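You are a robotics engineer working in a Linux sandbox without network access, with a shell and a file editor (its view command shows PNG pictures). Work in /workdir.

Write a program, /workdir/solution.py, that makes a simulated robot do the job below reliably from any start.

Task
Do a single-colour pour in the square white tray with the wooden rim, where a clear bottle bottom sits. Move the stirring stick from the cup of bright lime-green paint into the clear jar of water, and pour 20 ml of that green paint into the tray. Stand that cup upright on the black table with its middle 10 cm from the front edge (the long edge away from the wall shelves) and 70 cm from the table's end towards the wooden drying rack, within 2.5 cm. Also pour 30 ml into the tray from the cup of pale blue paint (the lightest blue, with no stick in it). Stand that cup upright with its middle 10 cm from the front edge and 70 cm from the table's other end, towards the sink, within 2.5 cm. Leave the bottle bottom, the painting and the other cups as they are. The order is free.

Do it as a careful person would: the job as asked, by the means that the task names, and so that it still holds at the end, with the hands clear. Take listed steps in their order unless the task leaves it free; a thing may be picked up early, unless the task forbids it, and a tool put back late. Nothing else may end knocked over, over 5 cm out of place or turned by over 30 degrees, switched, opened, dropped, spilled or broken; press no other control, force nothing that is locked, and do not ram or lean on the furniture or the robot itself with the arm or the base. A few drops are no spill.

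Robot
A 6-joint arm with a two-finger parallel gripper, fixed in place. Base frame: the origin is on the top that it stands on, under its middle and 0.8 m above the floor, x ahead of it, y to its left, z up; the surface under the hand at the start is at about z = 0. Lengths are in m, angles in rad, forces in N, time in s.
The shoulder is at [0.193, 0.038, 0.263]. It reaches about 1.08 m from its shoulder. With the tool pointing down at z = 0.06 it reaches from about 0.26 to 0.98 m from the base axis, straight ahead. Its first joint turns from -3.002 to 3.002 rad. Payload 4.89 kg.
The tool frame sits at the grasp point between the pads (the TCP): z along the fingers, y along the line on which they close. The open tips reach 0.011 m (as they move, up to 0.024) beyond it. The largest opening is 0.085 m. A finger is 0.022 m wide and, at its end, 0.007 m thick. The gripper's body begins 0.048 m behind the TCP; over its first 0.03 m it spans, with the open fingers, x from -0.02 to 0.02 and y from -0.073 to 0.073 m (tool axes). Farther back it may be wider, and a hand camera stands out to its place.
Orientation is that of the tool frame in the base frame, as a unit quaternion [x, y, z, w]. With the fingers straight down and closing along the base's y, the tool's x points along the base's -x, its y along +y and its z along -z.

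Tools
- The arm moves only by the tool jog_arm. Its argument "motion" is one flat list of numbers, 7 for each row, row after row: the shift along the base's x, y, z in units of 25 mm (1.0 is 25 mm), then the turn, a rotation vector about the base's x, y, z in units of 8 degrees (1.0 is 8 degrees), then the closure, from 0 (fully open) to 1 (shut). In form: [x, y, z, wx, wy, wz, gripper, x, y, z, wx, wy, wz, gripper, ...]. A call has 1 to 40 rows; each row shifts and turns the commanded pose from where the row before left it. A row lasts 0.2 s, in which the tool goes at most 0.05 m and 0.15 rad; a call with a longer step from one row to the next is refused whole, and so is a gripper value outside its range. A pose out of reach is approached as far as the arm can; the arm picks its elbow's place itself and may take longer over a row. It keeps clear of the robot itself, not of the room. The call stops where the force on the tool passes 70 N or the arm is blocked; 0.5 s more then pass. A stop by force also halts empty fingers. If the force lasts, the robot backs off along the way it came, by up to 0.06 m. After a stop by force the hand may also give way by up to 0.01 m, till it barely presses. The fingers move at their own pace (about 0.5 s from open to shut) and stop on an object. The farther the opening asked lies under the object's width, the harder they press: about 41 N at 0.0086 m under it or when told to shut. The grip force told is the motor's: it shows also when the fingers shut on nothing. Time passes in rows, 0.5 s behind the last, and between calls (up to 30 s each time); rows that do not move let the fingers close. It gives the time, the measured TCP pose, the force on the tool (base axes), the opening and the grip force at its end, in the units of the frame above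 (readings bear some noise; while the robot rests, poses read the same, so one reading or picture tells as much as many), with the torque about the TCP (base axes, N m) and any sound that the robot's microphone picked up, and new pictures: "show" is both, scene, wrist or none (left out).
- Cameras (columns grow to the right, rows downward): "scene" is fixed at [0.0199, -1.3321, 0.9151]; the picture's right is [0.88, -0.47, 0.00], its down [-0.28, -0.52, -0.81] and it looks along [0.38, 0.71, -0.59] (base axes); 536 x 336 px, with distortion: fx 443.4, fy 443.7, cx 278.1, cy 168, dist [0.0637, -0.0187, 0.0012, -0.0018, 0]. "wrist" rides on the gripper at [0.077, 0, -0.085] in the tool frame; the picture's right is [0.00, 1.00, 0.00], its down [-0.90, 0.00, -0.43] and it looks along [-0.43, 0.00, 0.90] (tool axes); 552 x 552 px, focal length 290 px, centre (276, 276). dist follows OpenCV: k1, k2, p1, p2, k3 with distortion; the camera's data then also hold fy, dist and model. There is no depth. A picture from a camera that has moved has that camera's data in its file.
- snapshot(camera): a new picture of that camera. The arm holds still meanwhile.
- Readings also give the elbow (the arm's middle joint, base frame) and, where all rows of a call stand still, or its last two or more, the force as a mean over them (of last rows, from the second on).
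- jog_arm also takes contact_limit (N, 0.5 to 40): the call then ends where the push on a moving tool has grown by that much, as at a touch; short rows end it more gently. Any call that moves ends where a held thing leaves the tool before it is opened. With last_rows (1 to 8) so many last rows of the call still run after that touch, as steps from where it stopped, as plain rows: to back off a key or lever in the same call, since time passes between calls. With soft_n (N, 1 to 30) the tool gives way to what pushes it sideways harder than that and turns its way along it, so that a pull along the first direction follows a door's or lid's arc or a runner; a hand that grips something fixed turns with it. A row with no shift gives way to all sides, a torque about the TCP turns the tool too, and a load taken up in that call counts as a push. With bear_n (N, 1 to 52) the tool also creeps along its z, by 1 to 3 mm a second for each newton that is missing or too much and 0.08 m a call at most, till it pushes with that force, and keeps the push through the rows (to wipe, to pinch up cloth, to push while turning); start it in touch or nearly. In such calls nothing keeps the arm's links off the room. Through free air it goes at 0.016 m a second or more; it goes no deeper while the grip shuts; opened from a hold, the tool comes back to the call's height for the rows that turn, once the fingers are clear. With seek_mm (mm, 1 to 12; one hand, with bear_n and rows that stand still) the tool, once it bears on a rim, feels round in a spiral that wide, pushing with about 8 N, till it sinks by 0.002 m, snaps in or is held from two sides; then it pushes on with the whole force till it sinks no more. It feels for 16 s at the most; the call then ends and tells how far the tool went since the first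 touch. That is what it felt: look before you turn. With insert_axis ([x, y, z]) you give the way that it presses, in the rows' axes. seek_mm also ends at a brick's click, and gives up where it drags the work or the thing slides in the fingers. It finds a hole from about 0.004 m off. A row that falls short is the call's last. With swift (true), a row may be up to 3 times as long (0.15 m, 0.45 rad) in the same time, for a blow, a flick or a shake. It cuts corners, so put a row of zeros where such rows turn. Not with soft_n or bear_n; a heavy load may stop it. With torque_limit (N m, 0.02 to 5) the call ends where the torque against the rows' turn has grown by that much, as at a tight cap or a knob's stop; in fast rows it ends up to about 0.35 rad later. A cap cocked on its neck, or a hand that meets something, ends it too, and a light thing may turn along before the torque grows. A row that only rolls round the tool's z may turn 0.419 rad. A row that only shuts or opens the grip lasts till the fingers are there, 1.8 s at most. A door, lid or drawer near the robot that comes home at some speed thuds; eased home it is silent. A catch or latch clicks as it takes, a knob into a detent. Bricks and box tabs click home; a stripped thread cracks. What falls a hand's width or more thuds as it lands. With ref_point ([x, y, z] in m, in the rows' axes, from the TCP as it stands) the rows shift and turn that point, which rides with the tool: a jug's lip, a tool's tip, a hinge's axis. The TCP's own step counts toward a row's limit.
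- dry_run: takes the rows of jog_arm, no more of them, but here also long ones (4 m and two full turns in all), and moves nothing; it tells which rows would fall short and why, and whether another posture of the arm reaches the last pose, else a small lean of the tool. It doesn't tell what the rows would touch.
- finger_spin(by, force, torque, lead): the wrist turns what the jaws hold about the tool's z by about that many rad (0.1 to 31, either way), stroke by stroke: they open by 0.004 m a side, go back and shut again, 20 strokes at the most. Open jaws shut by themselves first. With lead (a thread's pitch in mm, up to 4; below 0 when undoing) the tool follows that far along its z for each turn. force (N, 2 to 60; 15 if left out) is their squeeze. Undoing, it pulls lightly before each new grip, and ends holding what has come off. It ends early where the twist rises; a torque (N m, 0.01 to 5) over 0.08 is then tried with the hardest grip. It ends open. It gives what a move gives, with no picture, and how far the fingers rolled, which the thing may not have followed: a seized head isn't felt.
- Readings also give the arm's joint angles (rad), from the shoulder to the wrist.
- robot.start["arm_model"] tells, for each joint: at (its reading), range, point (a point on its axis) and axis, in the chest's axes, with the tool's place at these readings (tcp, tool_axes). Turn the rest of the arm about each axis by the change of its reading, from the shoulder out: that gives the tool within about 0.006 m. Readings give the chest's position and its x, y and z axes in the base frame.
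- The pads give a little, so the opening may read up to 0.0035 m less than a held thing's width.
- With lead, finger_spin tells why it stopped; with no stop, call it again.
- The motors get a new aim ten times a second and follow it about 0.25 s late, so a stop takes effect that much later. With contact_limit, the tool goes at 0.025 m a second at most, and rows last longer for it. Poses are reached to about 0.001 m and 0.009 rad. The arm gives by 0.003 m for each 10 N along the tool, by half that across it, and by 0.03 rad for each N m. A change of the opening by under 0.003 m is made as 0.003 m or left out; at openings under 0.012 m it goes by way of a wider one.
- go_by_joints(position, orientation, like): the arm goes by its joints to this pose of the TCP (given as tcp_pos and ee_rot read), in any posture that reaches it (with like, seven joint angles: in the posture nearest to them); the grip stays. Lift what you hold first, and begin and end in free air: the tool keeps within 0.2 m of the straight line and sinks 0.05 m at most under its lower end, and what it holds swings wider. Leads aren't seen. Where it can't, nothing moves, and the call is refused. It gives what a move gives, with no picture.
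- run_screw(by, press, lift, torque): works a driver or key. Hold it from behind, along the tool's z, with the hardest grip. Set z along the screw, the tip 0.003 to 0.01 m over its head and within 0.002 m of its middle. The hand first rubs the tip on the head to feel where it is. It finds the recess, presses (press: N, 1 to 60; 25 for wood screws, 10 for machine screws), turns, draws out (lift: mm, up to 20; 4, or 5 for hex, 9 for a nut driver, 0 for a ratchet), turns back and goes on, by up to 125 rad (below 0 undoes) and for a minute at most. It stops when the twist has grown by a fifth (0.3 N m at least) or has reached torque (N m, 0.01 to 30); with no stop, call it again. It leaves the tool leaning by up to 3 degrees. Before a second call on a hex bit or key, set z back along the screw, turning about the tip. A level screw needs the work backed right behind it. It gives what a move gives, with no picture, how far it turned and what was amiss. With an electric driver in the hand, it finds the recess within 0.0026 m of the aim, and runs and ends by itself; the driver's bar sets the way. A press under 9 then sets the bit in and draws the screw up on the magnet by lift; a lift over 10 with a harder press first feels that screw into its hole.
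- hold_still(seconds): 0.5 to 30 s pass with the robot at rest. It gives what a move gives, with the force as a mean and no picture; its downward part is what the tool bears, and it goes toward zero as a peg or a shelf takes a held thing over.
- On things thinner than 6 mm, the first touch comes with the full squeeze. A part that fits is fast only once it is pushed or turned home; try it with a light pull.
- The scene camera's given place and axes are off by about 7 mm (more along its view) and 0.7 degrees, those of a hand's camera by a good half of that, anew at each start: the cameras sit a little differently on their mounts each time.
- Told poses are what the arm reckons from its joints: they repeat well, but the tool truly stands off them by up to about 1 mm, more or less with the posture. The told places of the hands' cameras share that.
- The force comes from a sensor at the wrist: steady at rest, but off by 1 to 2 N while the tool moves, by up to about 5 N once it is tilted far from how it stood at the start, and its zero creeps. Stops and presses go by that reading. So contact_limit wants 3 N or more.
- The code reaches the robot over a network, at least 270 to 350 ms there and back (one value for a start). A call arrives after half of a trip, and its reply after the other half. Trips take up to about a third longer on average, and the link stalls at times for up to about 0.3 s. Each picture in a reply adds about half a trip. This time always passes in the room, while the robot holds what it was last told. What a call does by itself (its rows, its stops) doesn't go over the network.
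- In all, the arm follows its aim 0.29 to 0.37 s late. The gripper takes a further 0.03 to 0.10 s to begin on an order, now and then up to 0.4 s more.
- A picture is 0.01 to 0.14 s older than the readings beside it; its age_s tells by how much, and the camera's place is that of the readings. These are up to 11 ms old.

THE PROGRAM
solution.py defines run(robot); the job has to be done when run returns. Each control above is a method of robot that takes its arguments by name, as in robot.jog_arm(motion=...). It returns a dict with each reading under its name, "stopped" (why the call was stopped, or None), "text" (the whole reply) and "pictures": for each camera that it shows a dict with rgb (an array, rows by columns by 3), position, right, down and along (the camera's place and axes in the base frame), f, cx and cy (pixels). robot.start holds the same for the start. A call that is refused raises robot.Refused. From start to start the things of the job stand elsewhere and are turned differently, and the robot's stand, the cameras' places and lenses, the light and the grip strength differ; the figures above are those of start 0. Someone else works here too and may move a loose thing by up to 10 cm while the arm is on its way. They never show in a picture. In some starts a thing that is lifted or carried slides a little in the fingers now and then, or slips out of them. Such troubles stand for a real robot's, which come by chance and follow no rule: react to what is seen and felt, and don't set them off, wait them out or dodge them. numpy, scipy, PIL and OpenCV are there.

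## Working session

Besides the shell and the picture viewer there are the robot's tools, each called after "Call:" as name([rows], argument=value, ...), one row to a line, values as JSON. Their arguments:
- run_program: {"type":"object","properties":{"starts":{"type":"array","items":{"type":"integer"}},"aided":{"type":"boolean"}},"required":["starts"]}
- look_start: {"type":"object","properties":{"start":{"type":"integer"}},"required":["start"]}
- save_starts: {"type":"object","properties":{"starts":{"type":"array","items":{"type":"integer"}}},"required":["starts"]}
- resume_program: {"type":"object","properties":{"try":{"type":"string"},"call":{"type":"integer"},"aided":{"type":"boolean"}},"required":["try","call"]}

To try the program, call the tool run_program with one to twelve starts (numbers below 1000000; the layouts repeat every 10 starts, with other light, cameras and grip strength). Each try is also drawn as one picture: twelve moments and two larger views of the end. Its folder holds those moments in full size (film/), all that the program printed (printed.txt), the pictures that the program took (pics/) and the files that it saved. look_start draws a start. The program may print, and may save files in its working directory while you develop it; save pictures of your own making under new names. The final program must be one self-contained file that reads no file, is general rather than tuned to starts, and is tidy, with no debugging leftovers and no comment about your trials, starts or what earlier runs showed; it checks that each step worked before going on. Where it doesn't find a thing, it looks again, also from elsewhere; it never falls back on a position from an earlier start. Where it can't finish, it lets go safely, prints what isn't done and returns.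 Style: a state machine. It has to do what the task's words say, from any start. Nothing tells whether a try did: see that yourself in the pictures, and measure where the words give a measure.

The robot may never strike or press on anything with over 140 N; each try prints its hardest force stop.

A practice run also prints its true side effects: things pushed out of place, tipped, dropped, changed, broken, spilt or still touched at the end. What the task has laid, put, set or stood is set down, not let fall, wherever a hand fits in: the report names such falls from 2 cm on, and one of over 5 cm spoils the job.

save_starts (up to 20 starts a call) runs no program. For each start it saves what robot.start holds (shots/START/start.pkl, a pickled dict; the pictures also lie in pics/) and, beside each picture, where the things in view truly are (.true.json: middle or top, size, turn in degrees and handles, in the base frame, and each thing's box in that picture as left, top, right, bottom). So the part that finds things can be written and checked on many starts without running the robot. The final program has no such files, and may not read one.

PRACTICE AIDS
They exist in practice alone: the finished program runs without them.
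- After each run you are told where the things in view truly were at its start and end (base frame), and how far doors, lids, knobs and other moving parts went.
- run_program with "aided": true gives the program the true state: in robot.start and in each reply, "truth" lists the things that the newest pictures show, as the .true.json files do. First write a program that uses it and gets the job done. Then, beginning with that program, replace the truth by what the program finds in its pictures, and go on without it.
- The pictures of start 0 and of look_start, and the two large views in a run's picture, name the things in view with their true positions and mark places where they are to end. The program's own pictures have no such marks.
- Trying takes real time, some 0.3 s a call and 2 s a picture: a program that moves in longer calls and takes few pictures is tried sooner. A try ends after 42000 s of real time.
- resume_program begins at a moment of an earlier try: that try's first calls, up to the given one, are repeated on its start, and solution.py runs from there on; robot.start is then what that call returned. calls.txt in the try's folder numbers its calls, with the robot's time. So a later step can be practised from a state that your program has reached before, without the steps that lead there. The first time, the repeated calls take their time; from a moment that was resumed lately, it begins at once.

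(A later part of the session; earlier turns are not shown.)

```bash
cd /workdir && sed -n 1,480p solution.py
```

```text
"""Paint pour: stick into the jar, measured pours into the tray, cups to their places.

Lengths are in m, angles in rad and volumes in ml. Poses are 4 x 4 matrices in the base frame.
"""
from copy import copy
from dataclasses import dataclass
from itertools import product

import cv2
import numpy as np
from scipy.ndimage import gaussian_filter1d, map_coordinates, maximum_filter
from scipy.optimize import least_squares
from scipy.spatial.transform import Rotation

DEG = np.pi / 180
UP = np.array([0.0, 0.0, 1.0])

# What the job asks for.
GREEN_ML, BLUE_ML = 20.0, 30.0
FROM_FRONT, FROM_END, PLACE_TOLERANCE = 0.10, 0.70, 0.025

# Sizes of the things.
CUP_HEIGHT, CUP_FOOT, CUP_INNER_FOOT, CUP_FLOOR = 0.080, 0.024, 0.0235, 0.002
RIM_INNER, RIM_MIDDLE, RIM_OUTER = 0.0335, 0.0345, 0.0355
JAR_RADIUS, JAR_HEIGHT, JAR_FLOOR = 0.042, 0.100, 0.004
STICK_LENGTH, STICK_WIDTH = 0.114, 0.010
TRAY_HALF, TRAY_INNER_HALF, TRAY_HEIGHT, TRAY_FLOOR = 0.110, 0.100, 0.022, 0.006
BOTTLE_RADIUS, BOTTLE_FOOT, BOTTLE_TOP = 0.050, 0.048, 0.052
PUDDLE_DEPTH = 0.0034
TABLE_LENGTH, TABLE_WIDTH = 1.9, 1.0

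# The hand.
FULL_GAP = 0.085
CAMERA_PLACE = np.array([0.077, 0.0, -0.085])
CAMERA_AXES = Rotation.from_euler("ZX", [90, -25.5], degrees=True).as_matrix()
TRAVEL_HEIGHT = 0.22


class Trouble(Exception):
    """A step did not work; the state machine decides what follows."""


# ---------------------------------------------------------------- geometry

def unit(v):
    v = np.asarray(v, float)
    return v / np.linalg.norm(v, axis=-1, keepdims=True)


def heading(angle):
    """Level unit vectors at these angles from the base's x."""
    angle = np.asarray(angle, float)
    return np.stack([np.cos(angle), np.sin(angle), np.zeros_like(angle)], -1)


def leaning(side, lean):
    """Unit vectors that lean from the upright by these angles towards these headings."""
    lean = np.asarray(lean, float)[..., None]
    return heading(side) * np.sin(lean) + UP * np.cos(lean)


def azimuth(v):
    return np.arctan2(v[..., 1], v[..., 0])


def wrap(angle):
    return (angle + np.pi) % (2 * np.pi) - np.pi


def at_height(point, z):
    return np.array([point[0], point[1], z])


def flat_distance(a, b):
    return float(np.hypot(a[0] - b[0], a[1] - b[1]))


def turn(rotation_vector):
    return Rotation.from_rotvec(rotation_vector).as_matrix()


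def turn_between(a, b):
    """The rotation vector that takes pose a's axes to pose b's."""
    return Rotation.from_matrix(b[:3, :3] @ a[:3, :3].T).as_rotvec()


def axis_turns(axis, angles):
    return turn(np.multiply.outer(angles, np.eye(3)[axis]))


def make_pose(position, axes):
    pose = np.eye(4)
    pose[:3, :3], pose[:3, 3] = axes, position
    return pose


def shifted(pose, offset):
    return make_pose(pose[:3, 3] + offset, pose[:3, :3])


def turned_about(pose, point, rotation_vector):
    spin = turn(rotation_vector)
    return make_pose(point + spin @ (pose[:3, 3] - point), spin @ pose[:3, :3])


def apply(pose, points):
    return np.asarray(points) @ pose[:3, :3].T + pose[:3, 3]


def tool_axes(yaw, pitch):
    """Fingers point along yaw and down by pitch, close level, and the camera is on top."""
    z = heading(yaw) * np.cos(pitch) - UP * np.sin(pitch)
    x = heading(yaw) * np.sin(pitch) + UP * np.cos(pitch)
    return np.column_stack([x, np.cross(z, x), z])


def straight(a, b, step=0.02, step_turn=0.08):
    """Poses from a to b on a straight line, both ends included."""
    shift, spin = b[:3, 3] - a[:3, 3], turn_between(a, b)
    count = int(np.ceil(max(np.linalg.norm(shift) / step, np.linalg.norm(spin) / step_turn, 1)))
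    return [make_pose(a[:3, 3] + t * shift, turn(t * spin) @ a[:3, :3])
            for t in np.linspace(0, 1, count + 1)]


def timed_rows(path, step, step_turn):
    """One pose for each row of motion along a path, easing in and out."""
    legs = list(zip(path, path[1:]))
    spins = [turn_between(a, b) for a, b in legs]
    spans = [max(np.linalg.norm(b[:3, 3] - a[:3, 3]) / step, np.linalg.norm(spin) / step_turn, 1e-6)
             for (a, b), spin in zip(legs, spins)]
    marks = np.concatenate([[0], np.cumsum(spans)])
    for count in range(1, 10000):
        rows = np.arange(count)
        pace = np.minimum(1, np.minimum(rows + 1, count - rows) / 3)
        if pace.sum() >= marks[-1]:
            break
    poses = []
    for mark in np.cumsum(pace) * marks[-1] / pace.sum():
        i = min(np.searchsorted(marks, mark) - 1, len(legs) - 1)
        (a, b), t = legs[i], (mark - marks[i]) / spans[i]
        poses.append(make_pose(a[:3, 3] + t * (b[:3, 3] - a[:3, 3]), turn(t * spins[i]) @ a[:3, :3]))
    return poses


# ---------------------------------------------------------------- the arm's shape

def tip_reach(gap):
    """How far the fingertips stand beyond the TCP at this opening."""
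    return float(np.interp(gap, [0, 0.025, 0.045, 0.065, FULL_GAP], [0.024, 0.0235, 0.0215, 0.017, 0.011]))


def hand_spheres(gap):
    """The fingers, their links, the gripper's body and the camera as (x, y, z, radius) in tool axes."""
    tip, half = tip_reach(gap), gap / 2
    spheres = [(0, 0, -0.068, 0.020), (0, 0, -0.105, 0.042), (0, 0, -0.14, 0.042),
               (0.082, 0, -0.096, 0.036), (0.05, 0, -0.125, 0.025)]
    for side in (-1, 1):
        for x in (-0.0075, 0, 0.0075):
            spheres += [(x, side * (half + 0.0035), tip - back, 0.0042) for back in (0.0035, 0.012, 0.022)]
            spheres.append((x, side * (half + 0.007), tip - 0.034, 0.008))
        spheres += [(0, side * (half + 0.011), tip - 0.055, 0.017),
                    (0, side * (half + 0.011), tip - 0.078, 0.022),
                    (0, side * 0.03, -0.09, 0.025)]
    return np.array(spheres)


class Kinematics:
    """Closed-form kinematics of the six joints, with the elbow up and the wrist unflipped."""

    TOOL_DOWN = np.diag([-1.0, 1.0, -1.0])
    FIRST_JOINT_LIMIT = 1.7

    def __init__(self, start):
        model = start["arm_model"]
        self.used = [i for i, axis in enumerate(model["axis"]) if np.any(axis)]
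        points = np.array(model["point"])[self.used]
        side = np.array(model["axis"][self.used[1]])
        links = np.diff(points, axis=0)
        in_plane = np.linalg.norm(links - np.outer(links @ side, side), axis=1)
        self.origin = points[0] + start["chest position"]
        self.upper, self.fore = in_plane[1], in_plane[2]
        self.shoulder_offset = links[0] @ side
        self.offset = (points[4] - points[0]) @ side
        flange = np.array(model["tcp"]) - points[4]
        self.tool = flange @ model["axis"][self.used[5]]
        self.wrist = np.sqrt(flange @ flange - self.tool ** 2)
        limits = np.array(model["range"])[self.used]
        self.low, self.high = limits[:, 0] + 0.05, limits[:, 1] - 0.05
        self.low[0], self.high[0] = -self.FIRST_JOINT_LIMIT, self.FIRST_JOINT_LIMIT
        self.low[2], self.low[4] = 0.25, 0.35
        self.high[4] = np.pi - 0.35

    def _links(self, q):
        """The elbow, the three wrist points and the poses for rows of joint angles."""
        out, side = heading(q[:, 0]), heading(q[:, 0] + np.pi / 2)

        def lean(angle):
            return out * np.sin(angle)[:, None] + UP * np.cos(angle)[:, None]

        bend = q[:, 1] + q[:, 2] - q[:, 3]
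        elbow = self.origin + self.upper * lean(q[:, 1])
        first = elbow + self.fore * lean(q[:, 1] + q[:, 2])
        second = first + self.offset * side
        third = second + self.wrist * lean(bend + np.pi / 2)
        poses = np.tile(np.eye(4), (len(q), 1, 1))
        poses[:, :3, :3] = (axis_turns(2, q[:, 0]) @ axis_turns(1, bend) @ axis_turns(0, np.pi / 2 - q[:, 4])
                            @ self.TOOL_DOWN @ axis_turns(2, q[:, 5]))
        poses[:, :3, 3] = third + self.tool * poses[:, :3, 2]
        return elbow, first, second, third, poses

    def poses(self, q):
        return self._links(np.atleast_2d(q))[-1]

    def joints(self, poses):
        """Joint angles for each pose; rows that are out of reach or range are NaN."""
        poses = np.reshape(poses, (-1, 4, 4))
        axes = poses[:, :3, :3]
        centre = poses[:, :3, 3] - self.tool * axes[:, :, 2] - self.origin
        with np.errstate(invalid="ignore"):
            radius = np.maximum(np.hypot(centre[:, 0], centre[:, 1]), self.offset)
            q0 = azimuth(centre) - np.arcsin(self.offset / radius)
            local = axis_turns(2, -q0) @ axes
            q4 = np.arccos(np.clip(local[:, 1, 2], -1, 1))
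            bend = np.arctan2(-local[:, 0, 2], -local[:, 2, 2])
            unrolled = axis_turns(1, bend) @ axis_turns(0, np.pi / 2 - q4) @ self.TOOL_DOWN
            roll = unrolled.transpose(0, 2, 1) @ local
            q5 = np.arctan2(roll[:, 1, 0], roll[:, 0, 0])
            x = np.sum(centre * heading(q0), 1) - self.wrist * np.cos(bend)
            z = centre[:, 2] + self.wrist * np.sin(bend)
            q2 = np.arccos((x * x + z * z - self.upper ** 2 - self.fore ** 2) / (2 * self.upper * self.fore))
            q1 = np.arctan2(x, z) - np.arctan2(self.fore * np.sin(q2), self.upper + self.fore * np.cos(q2))
            q3 = (q1 + q2 - bend - self.low[3]) % (2 * np.pi) + self.low[3]
            q = np.column_stack([q0, q1, q2, q3, q4, q5])
            q[~np.all((q >= self.low) & (q <= self.high), 1)] = np.nan
        return q

    def reaches(self, poses):
        return not np.isnan(self.joints(poses)).any()

    def spheres(self, q):
        """The arm's links as spheres: (centres, radii) of the wrist, and of the long links."""
        elbow, first, second, third, poses = self._links(q)
        side, along = heading(q[:, 0] + np.pi / 2), poses[:, :3, 2]
        across = (third - second) / self.wrist
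        wrist = [first - 0.02 * side, first + 0.06 * side, second - 0.02 * across, second + 0.04 * across,
                 third - 0.02 * along, third + 0.03 * along, third + 0.075 * along]
        shoulder = self.origin + self.shoulder_offset * side
        upper_end = elbow + self.shoulder_offset * side
        long = [elbow + t * (first - elbow) for t in np.linspace(0, 0.9, 8)]
        long += [shoulder + t * (upper_end - shoulder) for t in np.linspace(0, 1, 7)]
        return ((np.stack(wrist, 1), np.full(len(wrist), 0.048)),
                (np.stack(long, 1), np.array([0.06, 0.05] + [0.045] * 6 + [0.065] * 7)))


@dataclass
class Table:
    """The table top: its front corner at the rack's end, the way to the sink's end, and its length."""
    corner: np.ndarray
    along: np.ndarray
    length: float

    @property
    def inward(self):
        return np.cross(UP, self.along)

    def depth(self, points):
        """How far these points lie behind the front edge."""
        return (points - self.corner) @ self.inward

    def point(self, from_rack_end, from_front):
        return self.corner + from_rack_end * self.along + from_front * self.inward


class Room:
    """What the arm must keep off: upright cylinders for the things, and zones for all else."""

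    CLUTTER_HEIGHT = 0.035      # the painting, the tray and other flat things
    ARM_FLOOR = 0.10            # the arm's links stay above this anywhere
    BACK_STRIP = 0.72           # bottles and shelves stand beyond this distance from the front edge
    STAND = (0.0, 0.0, 0.24, 0.34)

    def __init__(self, kinematics, cylinders=(), table=None):
        self.kinematics, self.table = kinematics, table
        self.cylinders = np.array([self.STAND, *cylinders], float)

    def _gaps(self, centres, radii, floor):
        x, y, radius, top = self.cylinders.T
        beside = np.hypot(centres[..., 0, None] - x, centres[..., 1, None] - y) - radius
        above = centres[..., 2, None] - top
        outside = np.hypot(np.maximum(beside, 0), np.maximum(above, 0))
        gaps = (outside + np.minimum(np.maximum(beside, above), 0)).min(-1)
        gaps = np.minimum(gaps, centres[..., 2] - floor)
        if self.table is not None:
            gaps = np.minimum(gaps, self.BACK_STRIP - self.table.depth(centres))
        return (gaps - radii).min()

    def clearance(self, path, tool, floor=CLUTTER_HEIGHT):
        """The least gap along a path for the arm and these tool spheres; -1 if it can't be followed."""
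        path = np.reshape(path, (-1, 4, 4))
        q = self.kinematics.joints(path)
        if np.isnan(q).any() or (len(q) > 1 and np.abs(np.diff(q, axis=0)).max() > 0.6):
            return -1.0
        centres = np.einsum("nij,mj->nmi", path[:, :3, :3], tool[:, :3]) + path[:, None, :3, 3]
        wrist, (long, long_radii) = self.kinematics.spheres(q)
        to_arm = np.linalg.norm(centres[:, :, None] - long[:, None], axis=-1) - tool[:, 3, None] - long_radii
        return float(min(self._gaps(centres, tool[:, 3], floor), self._gaps(*wrist, self.ARM_FLOOR),
                         self._gaps(long[:, :8], long_radii[:8], self.ARM_FLOOR), to_arm.min() - 0.02))


# ---------------------------------------------------------------- moving

class Arm:
    """Sends paths to the robot and keeps track of the pose that it was told to take."""

    def __init__(self, robot):
        self.robot, self.reading = robot, robot.start
        self.kinematics = Kinematics(robot.start)
        self.aim, self.asked_gap = self.pose, FULL_GAP

    @property
    def pose(self):
        return make_pose(self.reading["tcp_pos"], Rotation.from_quat(self.reading["ee_rot"]).as_matrix())

    @property
    def joints(self):
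        return np.array(self.reading["joint angles"])[self.kinematics.used]

    @property
    def gap(self):
        return self.reading["finger_gap"]

    @property
    def squeeze(self):
        return self.reading["grasp_force"]

    def jog(self, poses, **options):
        """One row to each pose. Returns why the robot stopped early, or None."""
        closure = np.interp(self.asked_gap, [0, 0.025, 0.042, 0.060, 0.068, FULL_GAP], [1, 0.7, 0.5, 0.3, 0.2, 0])
        for first in range(0, len(poses), 40):
            motion = []
            for pose in poses[first:first + 40]:
                motion += [*(pose[:3, 3] - self.aim[:3, 3]) / 0.025,
                           *turn_between(self.aim, pose) / (8 * DEG), closure]
                self.aim = pose
            try:
                self.reading = self.robot.jog_arm(motion=[float(x) for x in motion], **options)
            except self.robot.Refused as refusal:
                self.aim = self.pose
                raise Trouble(f"a move was refused: {refusal}") from refusal
            miss, miss_turn = self.pose[:3, 3] - self.aim[:3, 3], turn_between(self.aim, self.pose)
            if self.reading["stopped"] or np.linalg.norm(miss) > 0.008 or np.linalg.norm(miss_turn) > 0.05:
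                self.aim = self.pose
                return self.reading["stopped"] or "the arm fell short"
            self.aim = make_pose(self.aim[:3, 3] + 0.2 * miss, turn(0.2 * miss_turn) @ self.aim[:3, :3])
        return None

    def follow(self, path, step=0.04, step_turn=0.12):
        stopped = self.jog(timed_rows([self.aim, *path], step, step_turn))
        if stopped:
            raise Trouble(f"a move ended early: {stopped}")

    def touch(self, pose, force):
        """Creeps towards a pose till the push grows by this force; tells whether it did."""
        return self.jog(timed_rows([self.aim, pose], 0.0015, 0.02), contact_limit=force) is not None

    def rise(self, height):
        """Goes up till the TCP is this high, drawing in towards the base where the reach requires it."""
        way, inward = max(0.0, height - self.aim[2, 3]), -heading(azimuth(self.aim[:3, 3]))
        goals = [shifted(self.aim, way * (UP + share * inward)) for share in (0, 0.25, 0.5, 1)]
        self.follow([next(filter(self.kinematics.reaches, goals), goals[-1])], step=0.015)

    def set_gap(self, gap):
        self.asked_gap = gap
        self.jog([self.aim])

    def route(self, goal, room, tool, margin=0.015):
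        """A clear path to a pose through joint space, or None; if need be it goes higher or turns the base apart."""
        here = self.aim
        if not self.kinematics.reaches(here):
            here = self.kinematics.poses(np.clip(self.joints, self.kinematics.low + 0.02, self.kinematics.high - 0.02))[0]
        for base_turns, height in product(("along", "first", "last"), (0.0, TRAVEL_HEIGHT, TRAVEL_HEIGHT + 0.12)):
            start, end = (shifted(p, UP * max(0, height - p[2, 3])) for p in (here, goal))
            a, b = self.kinematics.joints([start, end])
            if np.isnan([a, b]).any():
                continue
            stops = {"along": [a, b], "first": [a, np.append(b[0], a[1:]), b], "last": [a, np.append(a[0], b[1:]), b]}[base_turns]
            swing = list(self.kinematics.poses(np.concatenate(
                [np.linspace(p, q, 2 + int(np.abs(q - p).max() / 0.04)) for p, q in zip(stops, stops[1:])])))
            rise, fall = straight(here, start), straight(end, goal)
            if room.clearance(swing, tool) >= margin and room.clearance(fall, tool) >= 0 and self.kinematics.reaches(rise):
                return rise + swing + fall
        return None

    def level_route(self, start, goal, room, tool, margin=0.008):
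        """A clear path round the base on which the tool turns about the upright alone, or None."""
        twist = turn_between(start, goal)[2]
        a, b = start[:3, 3], goal[:3, 3]
        t = np.linspace(0, 1, 50)
        for detour in (0, 0.12, 0.25, 0.4, -0.12):
            radius = (1 - t) * np.hypot(*a[:2]) + t * np.hypot(*b[:2]) - detour * np.minimum(1, 2 * np.sin(np.pi * t))
            points = (radius[:, None] * heading((1 - t) * azimuth(a) + t * azimuth(b))
                      + np.outer((1 - t) * a[2] + t * b[2], UP))
            for angle in (twist, twist - np.copysign(2 * np.pi, twist)):
                path = [make_pose(point, spin @ start[:3, :3]) for point, spin in zip(points, axis_turns(2, t * angle))]
                if room.clearance(path[2:], tool) >= margin:
                    return path + [goal]
        return None

    def viewpoint(self, place, target, room, tool, roll_from=None):
        """The easiest tool pose that has the camera at this place and the target above the fingers."""
        sight = unit(target - place)
        level = unit(np.cross(sight, UP + [1e-3, 0, 0]))
        upright = np.column_stack([level, np.cross(sight, level), sight])
        poses, above = [], (12 if self.gap > 0.04 else 25) * DEG
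        for roll in np.arange(0, 360, 15) * DEG:
            axes = upright @ turn([0, 0, roll]) @ turn([-above, 0, 0]) @ CAMERA_AXES.T
            poses.append(make_pose(place - axes @ CAMERA_PLACE, axes))
        q = self.kinematics.joints(poses)
        wanted = self.joints if roll_from is None else np.append(self.joints[:5], roll_from)
        effort = np.nan_to_num(np.abs(q - wanted) @ [1, 1, 1, 1, 1, 0.7], nan=np.inf)
        for i in np.argsort(effort)[:np.isfinite(effort).sum()]:
            if room.clearance([poses[i]], tool) >= 0.025:
                return poses[i]
        return None


# ---------------------------------------------------------------- pictures

class Lens:
    """The hand camera's error on its mount: a shift and a turn in its own axes."""

    def __init__(self):
        self.error = np.zeros(6)


class View:
    """A picture of the hand camera, with the fingers masked out."""

    def __init__(self, picture, lens, gap=FULL_GAP):
        self.rgb = picture["rgb"].astype(np.float32)
        self.lens, self.focal = lens, picture["f"]
        self.centre = np.array([picture["cx"], picture["cy"]]) - 0.5
        self.told_place = np.array(picture["position"], float)
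        self.told_axes = Rotation.from_matrix(
            np.column_stack([picture["right"], picture["down"], picture["along"]])).as_matrix()
        self.brightness = np.log(self.rgb.mean(2) + 25)
        self.open = self._unhidden(gap)

    def _unhidden(self, gap):
        mask = np.ones(self.rgb.shape[:2], np.uint8)
        tip, half = tip_reach(gap), gap / 2
        boxes = [[(x, y, z) for x in (-0.02, 0.02) for y in (-0.05, 0.05) for z in (-0.052, -0.06)]]
        for side in (-1, 1):
            for rings in (((tip, 0.011, 0, 0.007), (tip - 0.037, 0.011, 0, 0.012)),
                          ((tip - 0.033, 0.016, 0, 0.022), (-0.06, 0.02, -0.01, 0.06))):
                boxes.append([(x, side * (half + y), z) for z, width, *ys in rings
                              for x in (-width, width) for y in ys])
        for box in boxes:
            local = (np.array(box) - CAMERA_PLACE) @ CAMERA_AXES
            corners = self.centre + self.focal * local[:, :2] / local[:, 2:]
            cv2.fillConvexPoly(mask, cv2.convexHull(corners.astype(np.int32)), 0)
        return cv2.erode(mask, np.ones((21, 21), np.uint8)).astype(np.float32)

    @property
    def place(self):
        return self.told_place + self.told_axes @ self.lens.error[:3]

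    @property
    def axes(self):
        return self.told_axes @ turn(self.lens.error[3:])

    def pixels(self, points):
        local = (points - self.place) @ self.axes
        return self.centre + self.focal * local[..., :2] / np.maximum(local[..., 2:], 1e-3)

    def rays(self, pixels):
        flat = (pixels - self.centre) / self.focal
        return np.concatenate([flat, np.ones_like(flat[..., :1])], -1) @ self.axes.T

    def on_level(self, pixels, z):
```

```bash
cd /workdir && sed -n 480,900p solution.py
```

```text
    def on_level(self, pixels, z):
        """Where these pixels' rays meet the level plane at height z."""
        rays = self.rays(pixels)
        return self.place + rays * (z - self.place[2]) / np.minimum(rays[..., 2:], -1e-3)

    def pixel_size(self, point):
        return np.linalg.norm(point - self.place) / self.focal

    def sample(self, image, points):
        """An image of this view's size, read at a 2D array of points in the room."""
        pixels = np.clip(self.pixels(points), -1e4, 1e4).astype(np.float32)
        return cv2.remap(image, pixels[..., 0], pixels[..., 1], cv2.INTER_LINEAR)

    def relative_to(self, pose):
        """The same picture with its camera told in another frame, and nothing masked."""
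        view, inverse = copy(self), np.linalg.inv(pose)
        view.told_place, view.told_axes = apply(inverse, self.told_place), inverse[:3, :3] @ self.told_axes
        view.open = np.ones_like(self.open)
        return view

    def hide(self, points):
        outline = cv2.convexHull(np.clip(self.pixels(points), -1e4, 1e4).astype(np.int32))
        cv2.fillConvexPoly(self.open, outline, 0)

    def shows(self, point, radius):
        return self.sample(self.open, point + radius * circle(24)[None]).mean() > 0.85


def circle(count):
    return heading(np.arange(count) * 2 * np.pi / count)


def combinations(*ranges):
    return [part.ravel() for part in np.meshgrid(*ranges)]


def hue_and_saturation(rgb):
    hsv = cv2.cvtColor(np.asarray(rgb, np.float32).reshape(1, -1, 3), cv2.COLOR_RGB2HSV)
    return hsv[0, :, 0].reshape(rgb.shape[:-1]), hsv[0, :, 1].reshape(rgb.shape[:-1])


def soft_band(x, low, high, edge):
    """1 between low and high, falling to 0 over the edge's width outside."""
    return np.clip(np.minimum(x - low, high - x) / edge + 1, 0, 1)


def woodness(rgb):
    hue, saturation = hue_and_saturation(rgb)
    return (soft_band(hue, 24, 52, 10) * soft_band(saturation, 0.22, 0.62, 0.08)
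            * soft_band(rgb.max(-1), 90, 256, 30)).astype(np.float32)


class Grid:
    """A square of level cells round a place, to which pictures are rectified."""

    def __init__(self, middle, half, cell):
        steps = np.arange(-half, half + cell / 2, cell)
        x, y = np.meshgrid(middle[0] + steps, middle[1] + steps)
        self.points, self.cell = np.stack([x, y, np.zeros_like(x)], -1), cell

    def rectify(self, view, image, z):
        return view.sample(image, self.points + UP * z)

    def offsets(self, reach):
        steps = np.arange(-int(reach / self.cell), int(reach / self.cell) + 1) * self.cell
        return np.meshgrid(steps, steps)

    def peaks(self, score, least, apart):
        """Local maxima as (score, point), the best first."""
        tops = (score >= maximum_filter(score, int(2 * apart / self.cell) + 1)) & (score > least)
        found = []
        for i in np.argsort(-score[tops]):
            point = self.points[tops][i]
            if all(flat_distance(point, other) > apart for _, other in found):
                found.append((float(score[tops][i]), point))
        return found


def ring_evidence(view, grid, z, radius):
    """For each cell: how well the picture's edges follow a level circle round it, and how much shows."""
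    image = cv2.GaussianBlur(grid.rectify(view, view.brightness, z), (0, 0), 0.6)
    shown = cv2.erode(grid.rectify(view, view.open, z), np.ones((5, 5), np.uint8))
    gx, gy = cv2.Sobel(image, cv2.CV_32F, 1, 0) / 8, cv2.Sobel(image, cv2.CV_32F, 0, 1) / 8
    norm = shown / (gx * gx + gy * gy + 0.03 ** 2)
    x, y = grid.offsets(radius + 4 * grid.cell)
    ring = np.exp(-0.5 * ((np.hypot(x, y) - radius) / (0.7 * grid.cell)) ** 2)
    ring, angle = ring / ring.sum(), np.arctan2(y, x)
    score = (cv2.filter2D((gx * gx - gy * gy) * norm, -1, ring * np.cos(2 * angle))
             + cv2.filter2D(2 * gx * gy * norm, -1, ring * np.sin(2 * angle)))
    return score, cv2.filter2D(shown, -1, ring, borderType=cv2.BORDER_CONSTANT)


def pooled_evidence(views, grid, z, radius, slack):
    """Ring evidence averaged over the views that show each cell well; each may be off by the slack."""
    total, weight = 0, 0
    for view in views:
        score, shown = ring_evidence(view, grid, z, radius)
        offset = grid.points + UP * z - view.place
        distance = np.linalg.norm(offset, axis=-1)
        trust = (shown > 0.8) * soft_band(-offset[..., 2] / distance, 0.7, 1, 0.25) * (0.5 / distance) ** 2
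        total = total + trust * maximum_filter(score, 2 * round(slack / grid.cell) + 1)
        weight = weight + trust
    return total / (weight + 0.15)


# ---------------------------------------------------------------- cups

@dataclass(eq=False)
class Cup:
    place: np.ndarray
    hue: float
    saturation: float
    stick: object = None
    bare: bool = False          # known to hold no stick


def rim_pixels(view, place):
    """Pixels on the bright line of the rim of a cup that stands near this place."""
    centre, spokes = at_height(place, CUP_HEIGHT), circle(48)
    width = max(0.001, 0.8 * view.pixel_size(centre))
    radii = RIM_MIDDLE + width * np.linspace(-8, 8, 65)
    points = centre + radii[:, None, None] * spokes
    white = gaussian_filter1d(view.sample(view.rgb.min(2), points), 2.5, axis=0)
    ridge = white[8:-8] - np.maximum(white[:-16], white[16:])
    best = ridge[8:-8].argmax(0) + 8
    columns = np.arange(len(spokes))
    good = (ridge[best, columns] > 15) & (view.sample(view.open, points).min(0) > 0.5)
    return view.pixels(points[best + 8, columns][good])


def rim_misfit(view, pixels, place):
    """How far, in pixels, these rim pixels lie off the rim of a cup at this place."""
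    points = view.on_level(pixels, CUP_HEIGHT)
    return (np.hypot(*(points[:, :2] - place[:2]).T) - RIM_MIDDLE) / view.pixel_size(at_height(place, CUP_HEIGHT))


def fit_rim(view, place):
    """A cup's place as one view has it, with the rim's pixels; None if no rim shows there."""
    centre = at_height(place, CUP_HEIGHT)
    if not view.shows(centre, RIM_OUTER):
        return None
    grid = Grid(place, 0.055, max(0.001, 0.7 * view.pixel_size(centre)))
    score = ring_evidence(view, grid, CUP_HEIGHT, RIM_MIDDLE)[0]
    score[np.linalg.norm(grid.points - at_height(place, 0), axis=-1) > 0.012] = -1
    place = rough = grid.points.reshape(-1, 3)[score.argmax()]
    for _ in range(2):
        pixels = rim_pixels(view, place)
        if len(pixels) < 16:
            break
        fit = least_squares(lambda xy: rim_misfit(view, pixels, xy), place[:2], loss="cauchy", f_scale=0.4)
        place = at_height(fit.x, 0)
        pixels = pixels[np.abs(fit.fun) < max(1.0, 0.001 / view.pixel_size(centre))]
    if len(pixels) >= 18:
        return place, pixels
    return (rough, np.empty((0, 2))) if score.max() > 0.55 else None


def cup_looks(view, place):
    """A cup's inside colour without the glare, the saturation of all its inside, and its rim's whiteness."""
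    centre, spokes = at_height(place, CUP_HEIGHT), circle(36)
    inside = view.sample(view.rgb, centre + np.linspace(0.012, 0.028, 6)[:, None, None] * spokes).reshape(-1, 3)
    rim = view.sample(view.rgb.min(2), centre + np.linspace(RIM_INNER - 0.001, RIM_OUTER + 0.001, 5)[:, None, None] * spokes)
    saturation = hue_and_saturation(inside)[1]
    colour = np.median(inside[saturation >= 0.6 * np.percentile(saturation, 80)], axis=0)
    return colour, np.median(saturation), np.percentile(rim.max(0), 30)


def find_cups(views, middle, half):
    """The upright cups that these views show round a place. Unlike the clear jar, a cup is white or coloured."""
    grid = Grid(middle, half, 0.002)
    cups = []
    for _, place in grid.peaks(pooled_evidence(views, grid, CUP_HEIGHT, RIM_MIDDLE, 0.004), 0.4, 0.055):
        fits = [(view, fit[0]) for view in views if (fit := fit_rim(view, place))]
        if fits:
            weights = [view.pixel_size(spot) ** -3 for view, spot in fits]
            colours, saturations, whitenesses = zip(*(cup_looks(view, spot) for view, spot in fits))
            if np.median(whitenesses) > (105 if np.median(saturations) > 0.26 else 175):
                hue, saturation = hue_and_saturation(np.average(colours, axis=0, weights=weights))
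                cups.append(Cup(np.average([spot for _, spot in fits], axis=0, weights=weights),
                                float(hue), float(saturation)))
    return cups


def calibrate(lens, views, places):
    """Finds the camera's error on its mount, so that all views agree on where the cups stand."""
    sightings = [(i, view, fit[1]) for i, place in enumerate(places) for view in views
                 if (fit := fit_rim(view, place))]

    def misfit(x):
        lens.error = x[:6] / 1000
        spots = x[6:].reshape(-1, 2) / 1000
        rims = [rim_misfit(view, pixels, spots[i]) for i, view, pixels in sightings]
        return np.concatenate([*rims, x[:3] / 3, x[3:6] / 6, (spots - np.array(places)[:, :2]).ravel()])

    guess = np.concatenate([lens.error, np.array(places)[:, :2].ravel()]) * 1000
    lens.error = least_squares(misfit, guess, loss="soft_l1", f_scale=0.7).x[:6] / 1000


# ---------------------------------------------------------------- a cup in the hand

class Edges:
    """How sharply a picture's colours change across closed curves in the room."""

    def __init__(self, view, blur):
        image = cv2.GaussianBlur(np.log(view.rgb + 25), (0, 0), blur)
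        gx, gy = (cv2.Sobel(image, cv2.CV_32F, *order) * blur / 8 for order in ((1, 0), (0, 1)))
        self.view, self.tensor = view, np.dstack([(gx * gx).mean(2), (gx * gy).mean(2), (gy * gy).mean(2)])

    def along(self, curves, half_step, weights=1):
        """For each curve a score from 0 to 1; a change of half_step counts half."""
        pixels = self.view.pixels(curves).astype(np.float32)
        tangent = np.roll(pixels, 1, -2) - np.roll(pixels, -1, -2)
        length = np.linalg.norm(tangent, axis=-1) + 1e-6
        tx, ty = np.moveaxis(tangent, -1, 0) / length
        xx, xy, yy = np.moveaxis(cv2.remap(self.tensor, pixels[..., 0], pixels[..., 1], cv2.INTER_LINEAR), -1, 0)
        step = np.sqrt(np.maximum(xx * ty * ty - 2 * xy * tx * ty + yy * tx * tx, 0))
        return np.sum(step / (step + half_step) * length * weights, -1) / (np.sum(length * weights, -1) + 1e-6)


@dataclass
class HeldCup:
    """A cup's pose in the room, and its rim's width between the fingers as a share of the free width."""
    pose: np.ndarray
    squash: float


def held_cup(view, expected):
    """The held cup, which may have slid since it had the expected pose, or None."""
    local, best = view.relative_to(expected), np.array([0, 0, 0, 0.93])
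    for blur, step, counts in ((2.5, 0.0018, (7, 2, 7, 0)), (1.2, 0.0006, (3, 2, 3, 2)), (0.8, 0.0002, (3, 2, 3, 2))):
        trials = best + step * np.column_stack(combinations(*(np.arange(-n, n + 1) for n in counts))) * [1, 1, 2, 25]
        ovals = circle(48) * np.insert(np.ones((len(trials), 1, 2)), 1, trials[:, None, 3], axis=2)
        edges, centres = Edges(local, blur), trials[:, None, :3] + CUP_HEIGHT * UP
        score = np.mean([edges.along(centres + radius * ovals, 0.05) for radius in (RIM_INNER, RIM_OUTER)], axis=0)
        best = trials[score.argmax()]
    return HeldCup(expected @ make_pose(best[:3], np.eye(3)), best[3]) if score.max() > 0.35 else None


def volume_below(up, level):
    """The volume in a cup under the plane of points p with p . up = level, in the cup's axes."""
    share = (np.arange(100) + 0.5) / 100
    z, radius = CUP_FLOOR + share * (CUP_HEIGHT - CUP_FLOOR), CUP_INNER_FOOT + share * (RIM_INNER - CUP_INNER_FOOT)
    chord = np.clip((z * up[2] - level) / (np.hypot(*up[:2]) + 1e-9) / radius, -1, 1)
    return 1e6 * (CUP_HEIGHT - CUP_FLOOR) * np.mean(radius ** 2 * (np.arccos(chord) - chord * np.sqrt(1 - chord ** 2)))


def shorelines(up, levels, squash):
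    """Where such planes meet a tilted cup's wall and floor."""
    low = CUP_INNER_FOOT * circle(72) + CUP_FLOOR * UP
    rise = RIM_INNER * circle(72) * [1, squash, 1] + CUP_HEIGHT * UP - low
    depth = levels[:, None] - low @ up
    on_wall = low + np.clip(depth / (rise @ up + 1e-9), 0, 1)[..., None] * rise
    on_floor = low + depth[..., None] * at_height(up, 0) / (up[:2] @ up[:2])
    return np.where(depth[..., None] < 0, on_floor, on_wall)


def pose_by_floor(edges, cup):
    """A tilted cup's pose, with its lean in the fingers taken from the bare arc of its floor."""
    leans = np.column_stack(combinations(np.arange(-3, 3.1, 0.25), np.arange(-6, 6.1, 0.25), 0)) * DEG
    mouth, floor = CUP_HEIGHT * UP, CUP_FOOT * circle(72) + CUP_FLOOR * UP
    floors = mouth + np.einsum("nij,mj->nmi", turn(leans), floor - mouth)
    lean = leans[edges.along(apply(cup.pose, floors), 0.02, floor[:, 0] < -CUP_FOOT / 2).argmax()]
    return turned_about(cup.pose, apply(cup.pose, mouth), cup.pose[:3, :3] @ lean)


def paint_in_cup(view, cup):
    """The volume of thin paint in a tilted cup, by its shoreline."""
    edges, best = Edges(view, 0.8), (-1, 0.0)
    pose = pose_by_floor(edges, cup)
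    for up in axis_turns(1, np.arange(-5, 5.1, 0.5) * DEG) @ pose[2, :3]:
        lowest, lip = np.array([[CUP_INNER_FOOT, 0, CUP_FLOOR], [RIM_INNER, 0, CUP_HEIGHT]]) @ up
        levels = np.arange(lowest + 0.004, min(lowest + 0.045, lip + 0.007), 0.00015)
        if len(levels):
            lines = shorelines(up, levels, cup.squash)
            score = edges.along(apply(pose, lines), 0.02, lines[..., 2] < CUP_HEIGHT - 0.01)
            best = max(best, (score.max(), volume_below(up, levels[score.argmax()])))
    return best[1]


def film_on_floor(view, cup):
    """How much lighter the high part of a tilted cup's floor shows than the wall above it."""
    spokes, steps = heading(np.pi + np.linspace(-0.4, 0.4, 7)), np.linspace(0, 1, 4)[:, None, None]
    floor = (0.015 + 0.005 * steps) * spokes + CUP_FLOOR * UP
    wall = 0.03 * spokes + (0.04 + 0.02 * steps) * UP
    on_floor, on_wall = (np.median(view.sample(view.brightness, apply(cup.pose, part))) for part in (floor, wall))
    return on_floor - on_wall


# ---------------------------------------------------------------- sticks

@dataclass
class Stick:
    """A stirring stick: its bare end, the way from there to its painted end, and how sure that is."""
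    top: np.ndarray
    down: np.ndarray
    score: float = 0.0

    @property
    def foot(self):
        return self.top + STICK_LENGTH * self.down


def greenness(rgb):
    hue, saturation = hue_and_saturation(rgb)
    return (soft_band(hue, 80, 135, 15) * soft_band(saturation, 0.4, 1, 0.2)
            * soft_band(rgb.max(-1), 50, 256, 25)).astype(np.float32)


def line_contrast(view, image, tops, downs, stations, blur):
    """For each stick: an image's mean at these distances from its top, less its mean beside them."""
    points = tops[:, None] + np.array(stations)[:, None] * downs[:, None]
    across = unit(np.cross(downs, tops - view.place))[:, None] * 0.9 * STICK_WIDTH
    blurred = cv2.GaussianBlur(image * view.open, (0, 0), max(0.6, blur / view.pixel_size(tops.mean(0))))
    on, left, right = (view.sample(blurred, points + side * across).mean(1) for side in (0, -1, 1))
    return on - (left + right) / 2


def best_stick(views, tops, downs, bare=1.0, painted=0.0, blur=0.002):
    """The candidate whose bare end and green length, weighed as given, the views bear out best."""
    parts = ((bare, woodness, np.linspace(0.004, 0.02, 5), -0.004, 0.4),
             (painted, greenness, np.linspace(0.04, 0.11, 12), STICK_LENGTH + 0.005, 0.2))
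    score = 0
    for view in views:
        for weight, likeness, stations, beyond, penalty in parts:
            if weight:
                image = likeness(view.rgb)
                score += weight * (line_contrast(view, image, tops, downs, stations, blur)
                                   - penalty * line_contrast(view, image, tops, downs, [beyond], blur))
    best = np.argmax(score)
    return Stick(tops[best], downs[best], float(score[best]) / len(views) / (bare + painted))


def stick_in_cup(views, place):
    """The stick that leans on the rim of the cup at this place, or None."""
    views = [view for view in views if view.shows(at_height(place, CUP_HEIGHT), RIM_OUTER)]
    if not views:
        return None
    side, lean = combinations(np.arange(0, 360, 2) * DEG, np.arange(14, 40) * DEG)
    up = leaning(side, lean)
    above_rim = STICK_LENGTH - (CUP_HEIGHT - 0.003) / np.cos(lean)
    tops = at_height(place, CUP_HEIGHT) + (RIM_INNER - 0.002) * heading(side) + up * above_rim[:, None]
    stick = best_stick(views, tops, -up)
    return stick if stick.score > 0.2 else None


def stick_in_hand(view, frame):
    """The held stick, seen edge on, which may have swung between the pads out of this frame; or None."""
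    swing, aside = combinations(np.arange(-30, 31) * DEG, np.arange(-2, 2.1, 0.5) * DEG)
    downs = turn(np.column_stack([aside, swing, 0 * swing]) @ frame[:3, :3].T) @ frame[:3, 2]
    stick = best_stick([view], np.tile(frame[:3, 3], (len(downs), 1)), downs, bare=0, painted=1, blur=0.0005)
    return stick if stick.score > 0.2 else None


def stick_in_jar(views, jar):
    """The stick that stands or leans in the jar, or None."""
    side, out, foot_side, foot_out = combinations(np.arange(0, 360, 8) * DEG, np.arange(0, 0.045, 0.006),
                                                  np.arange(0, 360, 20) * DEG, np.arange(0, 0.04, 0.009))
    feet = at_height(jar, JAR_FLOOR) + foot_out[:, None] * heading(foot_side)
    span = at_height(jar, JAR_FLOOR) + out[:, None] * heading(side) - feet
    span[:, 2] = np.sqrt(STICK_LENGTH ** 2 - np.sum(span ** 2, 1))
    stick = best_stick(views, feet + span, -span / STICK_LENGTH, painted=1)
    return stick if stick.score > 0.15 else None


# ---------------------------------------------------------------- the tray, the jar and the table

@dataclass
class Tray:
    place: np.ndarray
    yaw: float

    @property
    def frame(self):
        return make_pose(self.place, turn(self.yaw * UP))

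    def corners(self, reach):
        return [self.place + reach * heading(self.yaw + (45 + 90 * i) * DEG) for i in range(4)]


def find_tray(views, middle, half):
    """The square wooden rim with a light floor inside it, or None."""
    grid = Grid(middle, half, 0.003)
    wood, light, shown = 0, 0, 0.02
    for view in views:
        trust = grid.rectify(view, view.open, TRAY_HEIGHT)
        wood = wood + trust * grid.rectify(view, woodness(view.rgb), TRAY_HEIGHT)
        light = light + trust * grid.rectify(view, soft_band(view.rgb.max(2), 130, 256, 50), TRAY_HEIGHT)
        shown = shown + trust
    wood, light = (wood / shown).astype(np.float32), (light / shown).astype(np.float32)
    x, y = grid.offsets(1.6 * TRAY_HALF)
    best = (0.45, None)
    for yaw in np.arange(0, 90, 3) * DEG:
        out = np.maximum(np.abs(x * np.cos(yaw) + y * np.sin(yaw)), np.abs(y * np.cos(yaw) - x * np.sin(yaw)))
        rim, floor = soft_band(out, TRAY_HALF - 0.008, TRAY_HALF - 0.002, 0.003), 1.0 * (out < TRAY_HALF - 0.03)
        score = (cv2.filter2D(wood, -1, rim / rim.sum() - floor / floor.sum())
                 * cv2.filter2D(light, -1, floor / floor.sum()))
        if score.max() > best[0]:
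            best = (score.max(), Tray(grid.points.reshape(-1, 3)[score.argmax()], yaw))
    return best[1]


def rim_share(view, tray):
    """How much of the place where the tray's rim should show is wood."""
    spokes = circle(120)
    square = (TRAY_HALF - 0.005) * spokes / np.abs(spokes).max(1, keepdims=True)
    rim = apply(tray.frame, square + TRAY_HEIGHT * UP)[None]
    shown = view.sample(view.open, rim)
    return np.sum(shown * view.sample(cv2.dilate(woodness(view.rgb), np.ones((5, 5))), rim)) / (shown.sum() + 1)


def find_jars(views, middle, half, cups=(), slack=0.002):
    """Places away from all cups, the likeliest first, where the jar's rim and the edge of its water show."""
    grid = Grid(middle, half, 0.002)
    water = np.max([pooled_evidence(views, grid, z, JAR_RADIUS - 0.004, slack)
                    for z in np.arange(0.044, 0.07, 0.006)], axis=0)
    score = 0.6 * water + 0.4 * pooled_evidence(views, grid, JAR_HEIGHT, JAR_RADIUS - 0.001, slack)
    for cup in [*cups, *find_cups(views, middle, half + 0.05)]:
        score[np.linalg.norm(grid.points - cup.place, axis=-1) < 0.06] = 0
    return grid.peaks(score, 0.2, 0.05)
```

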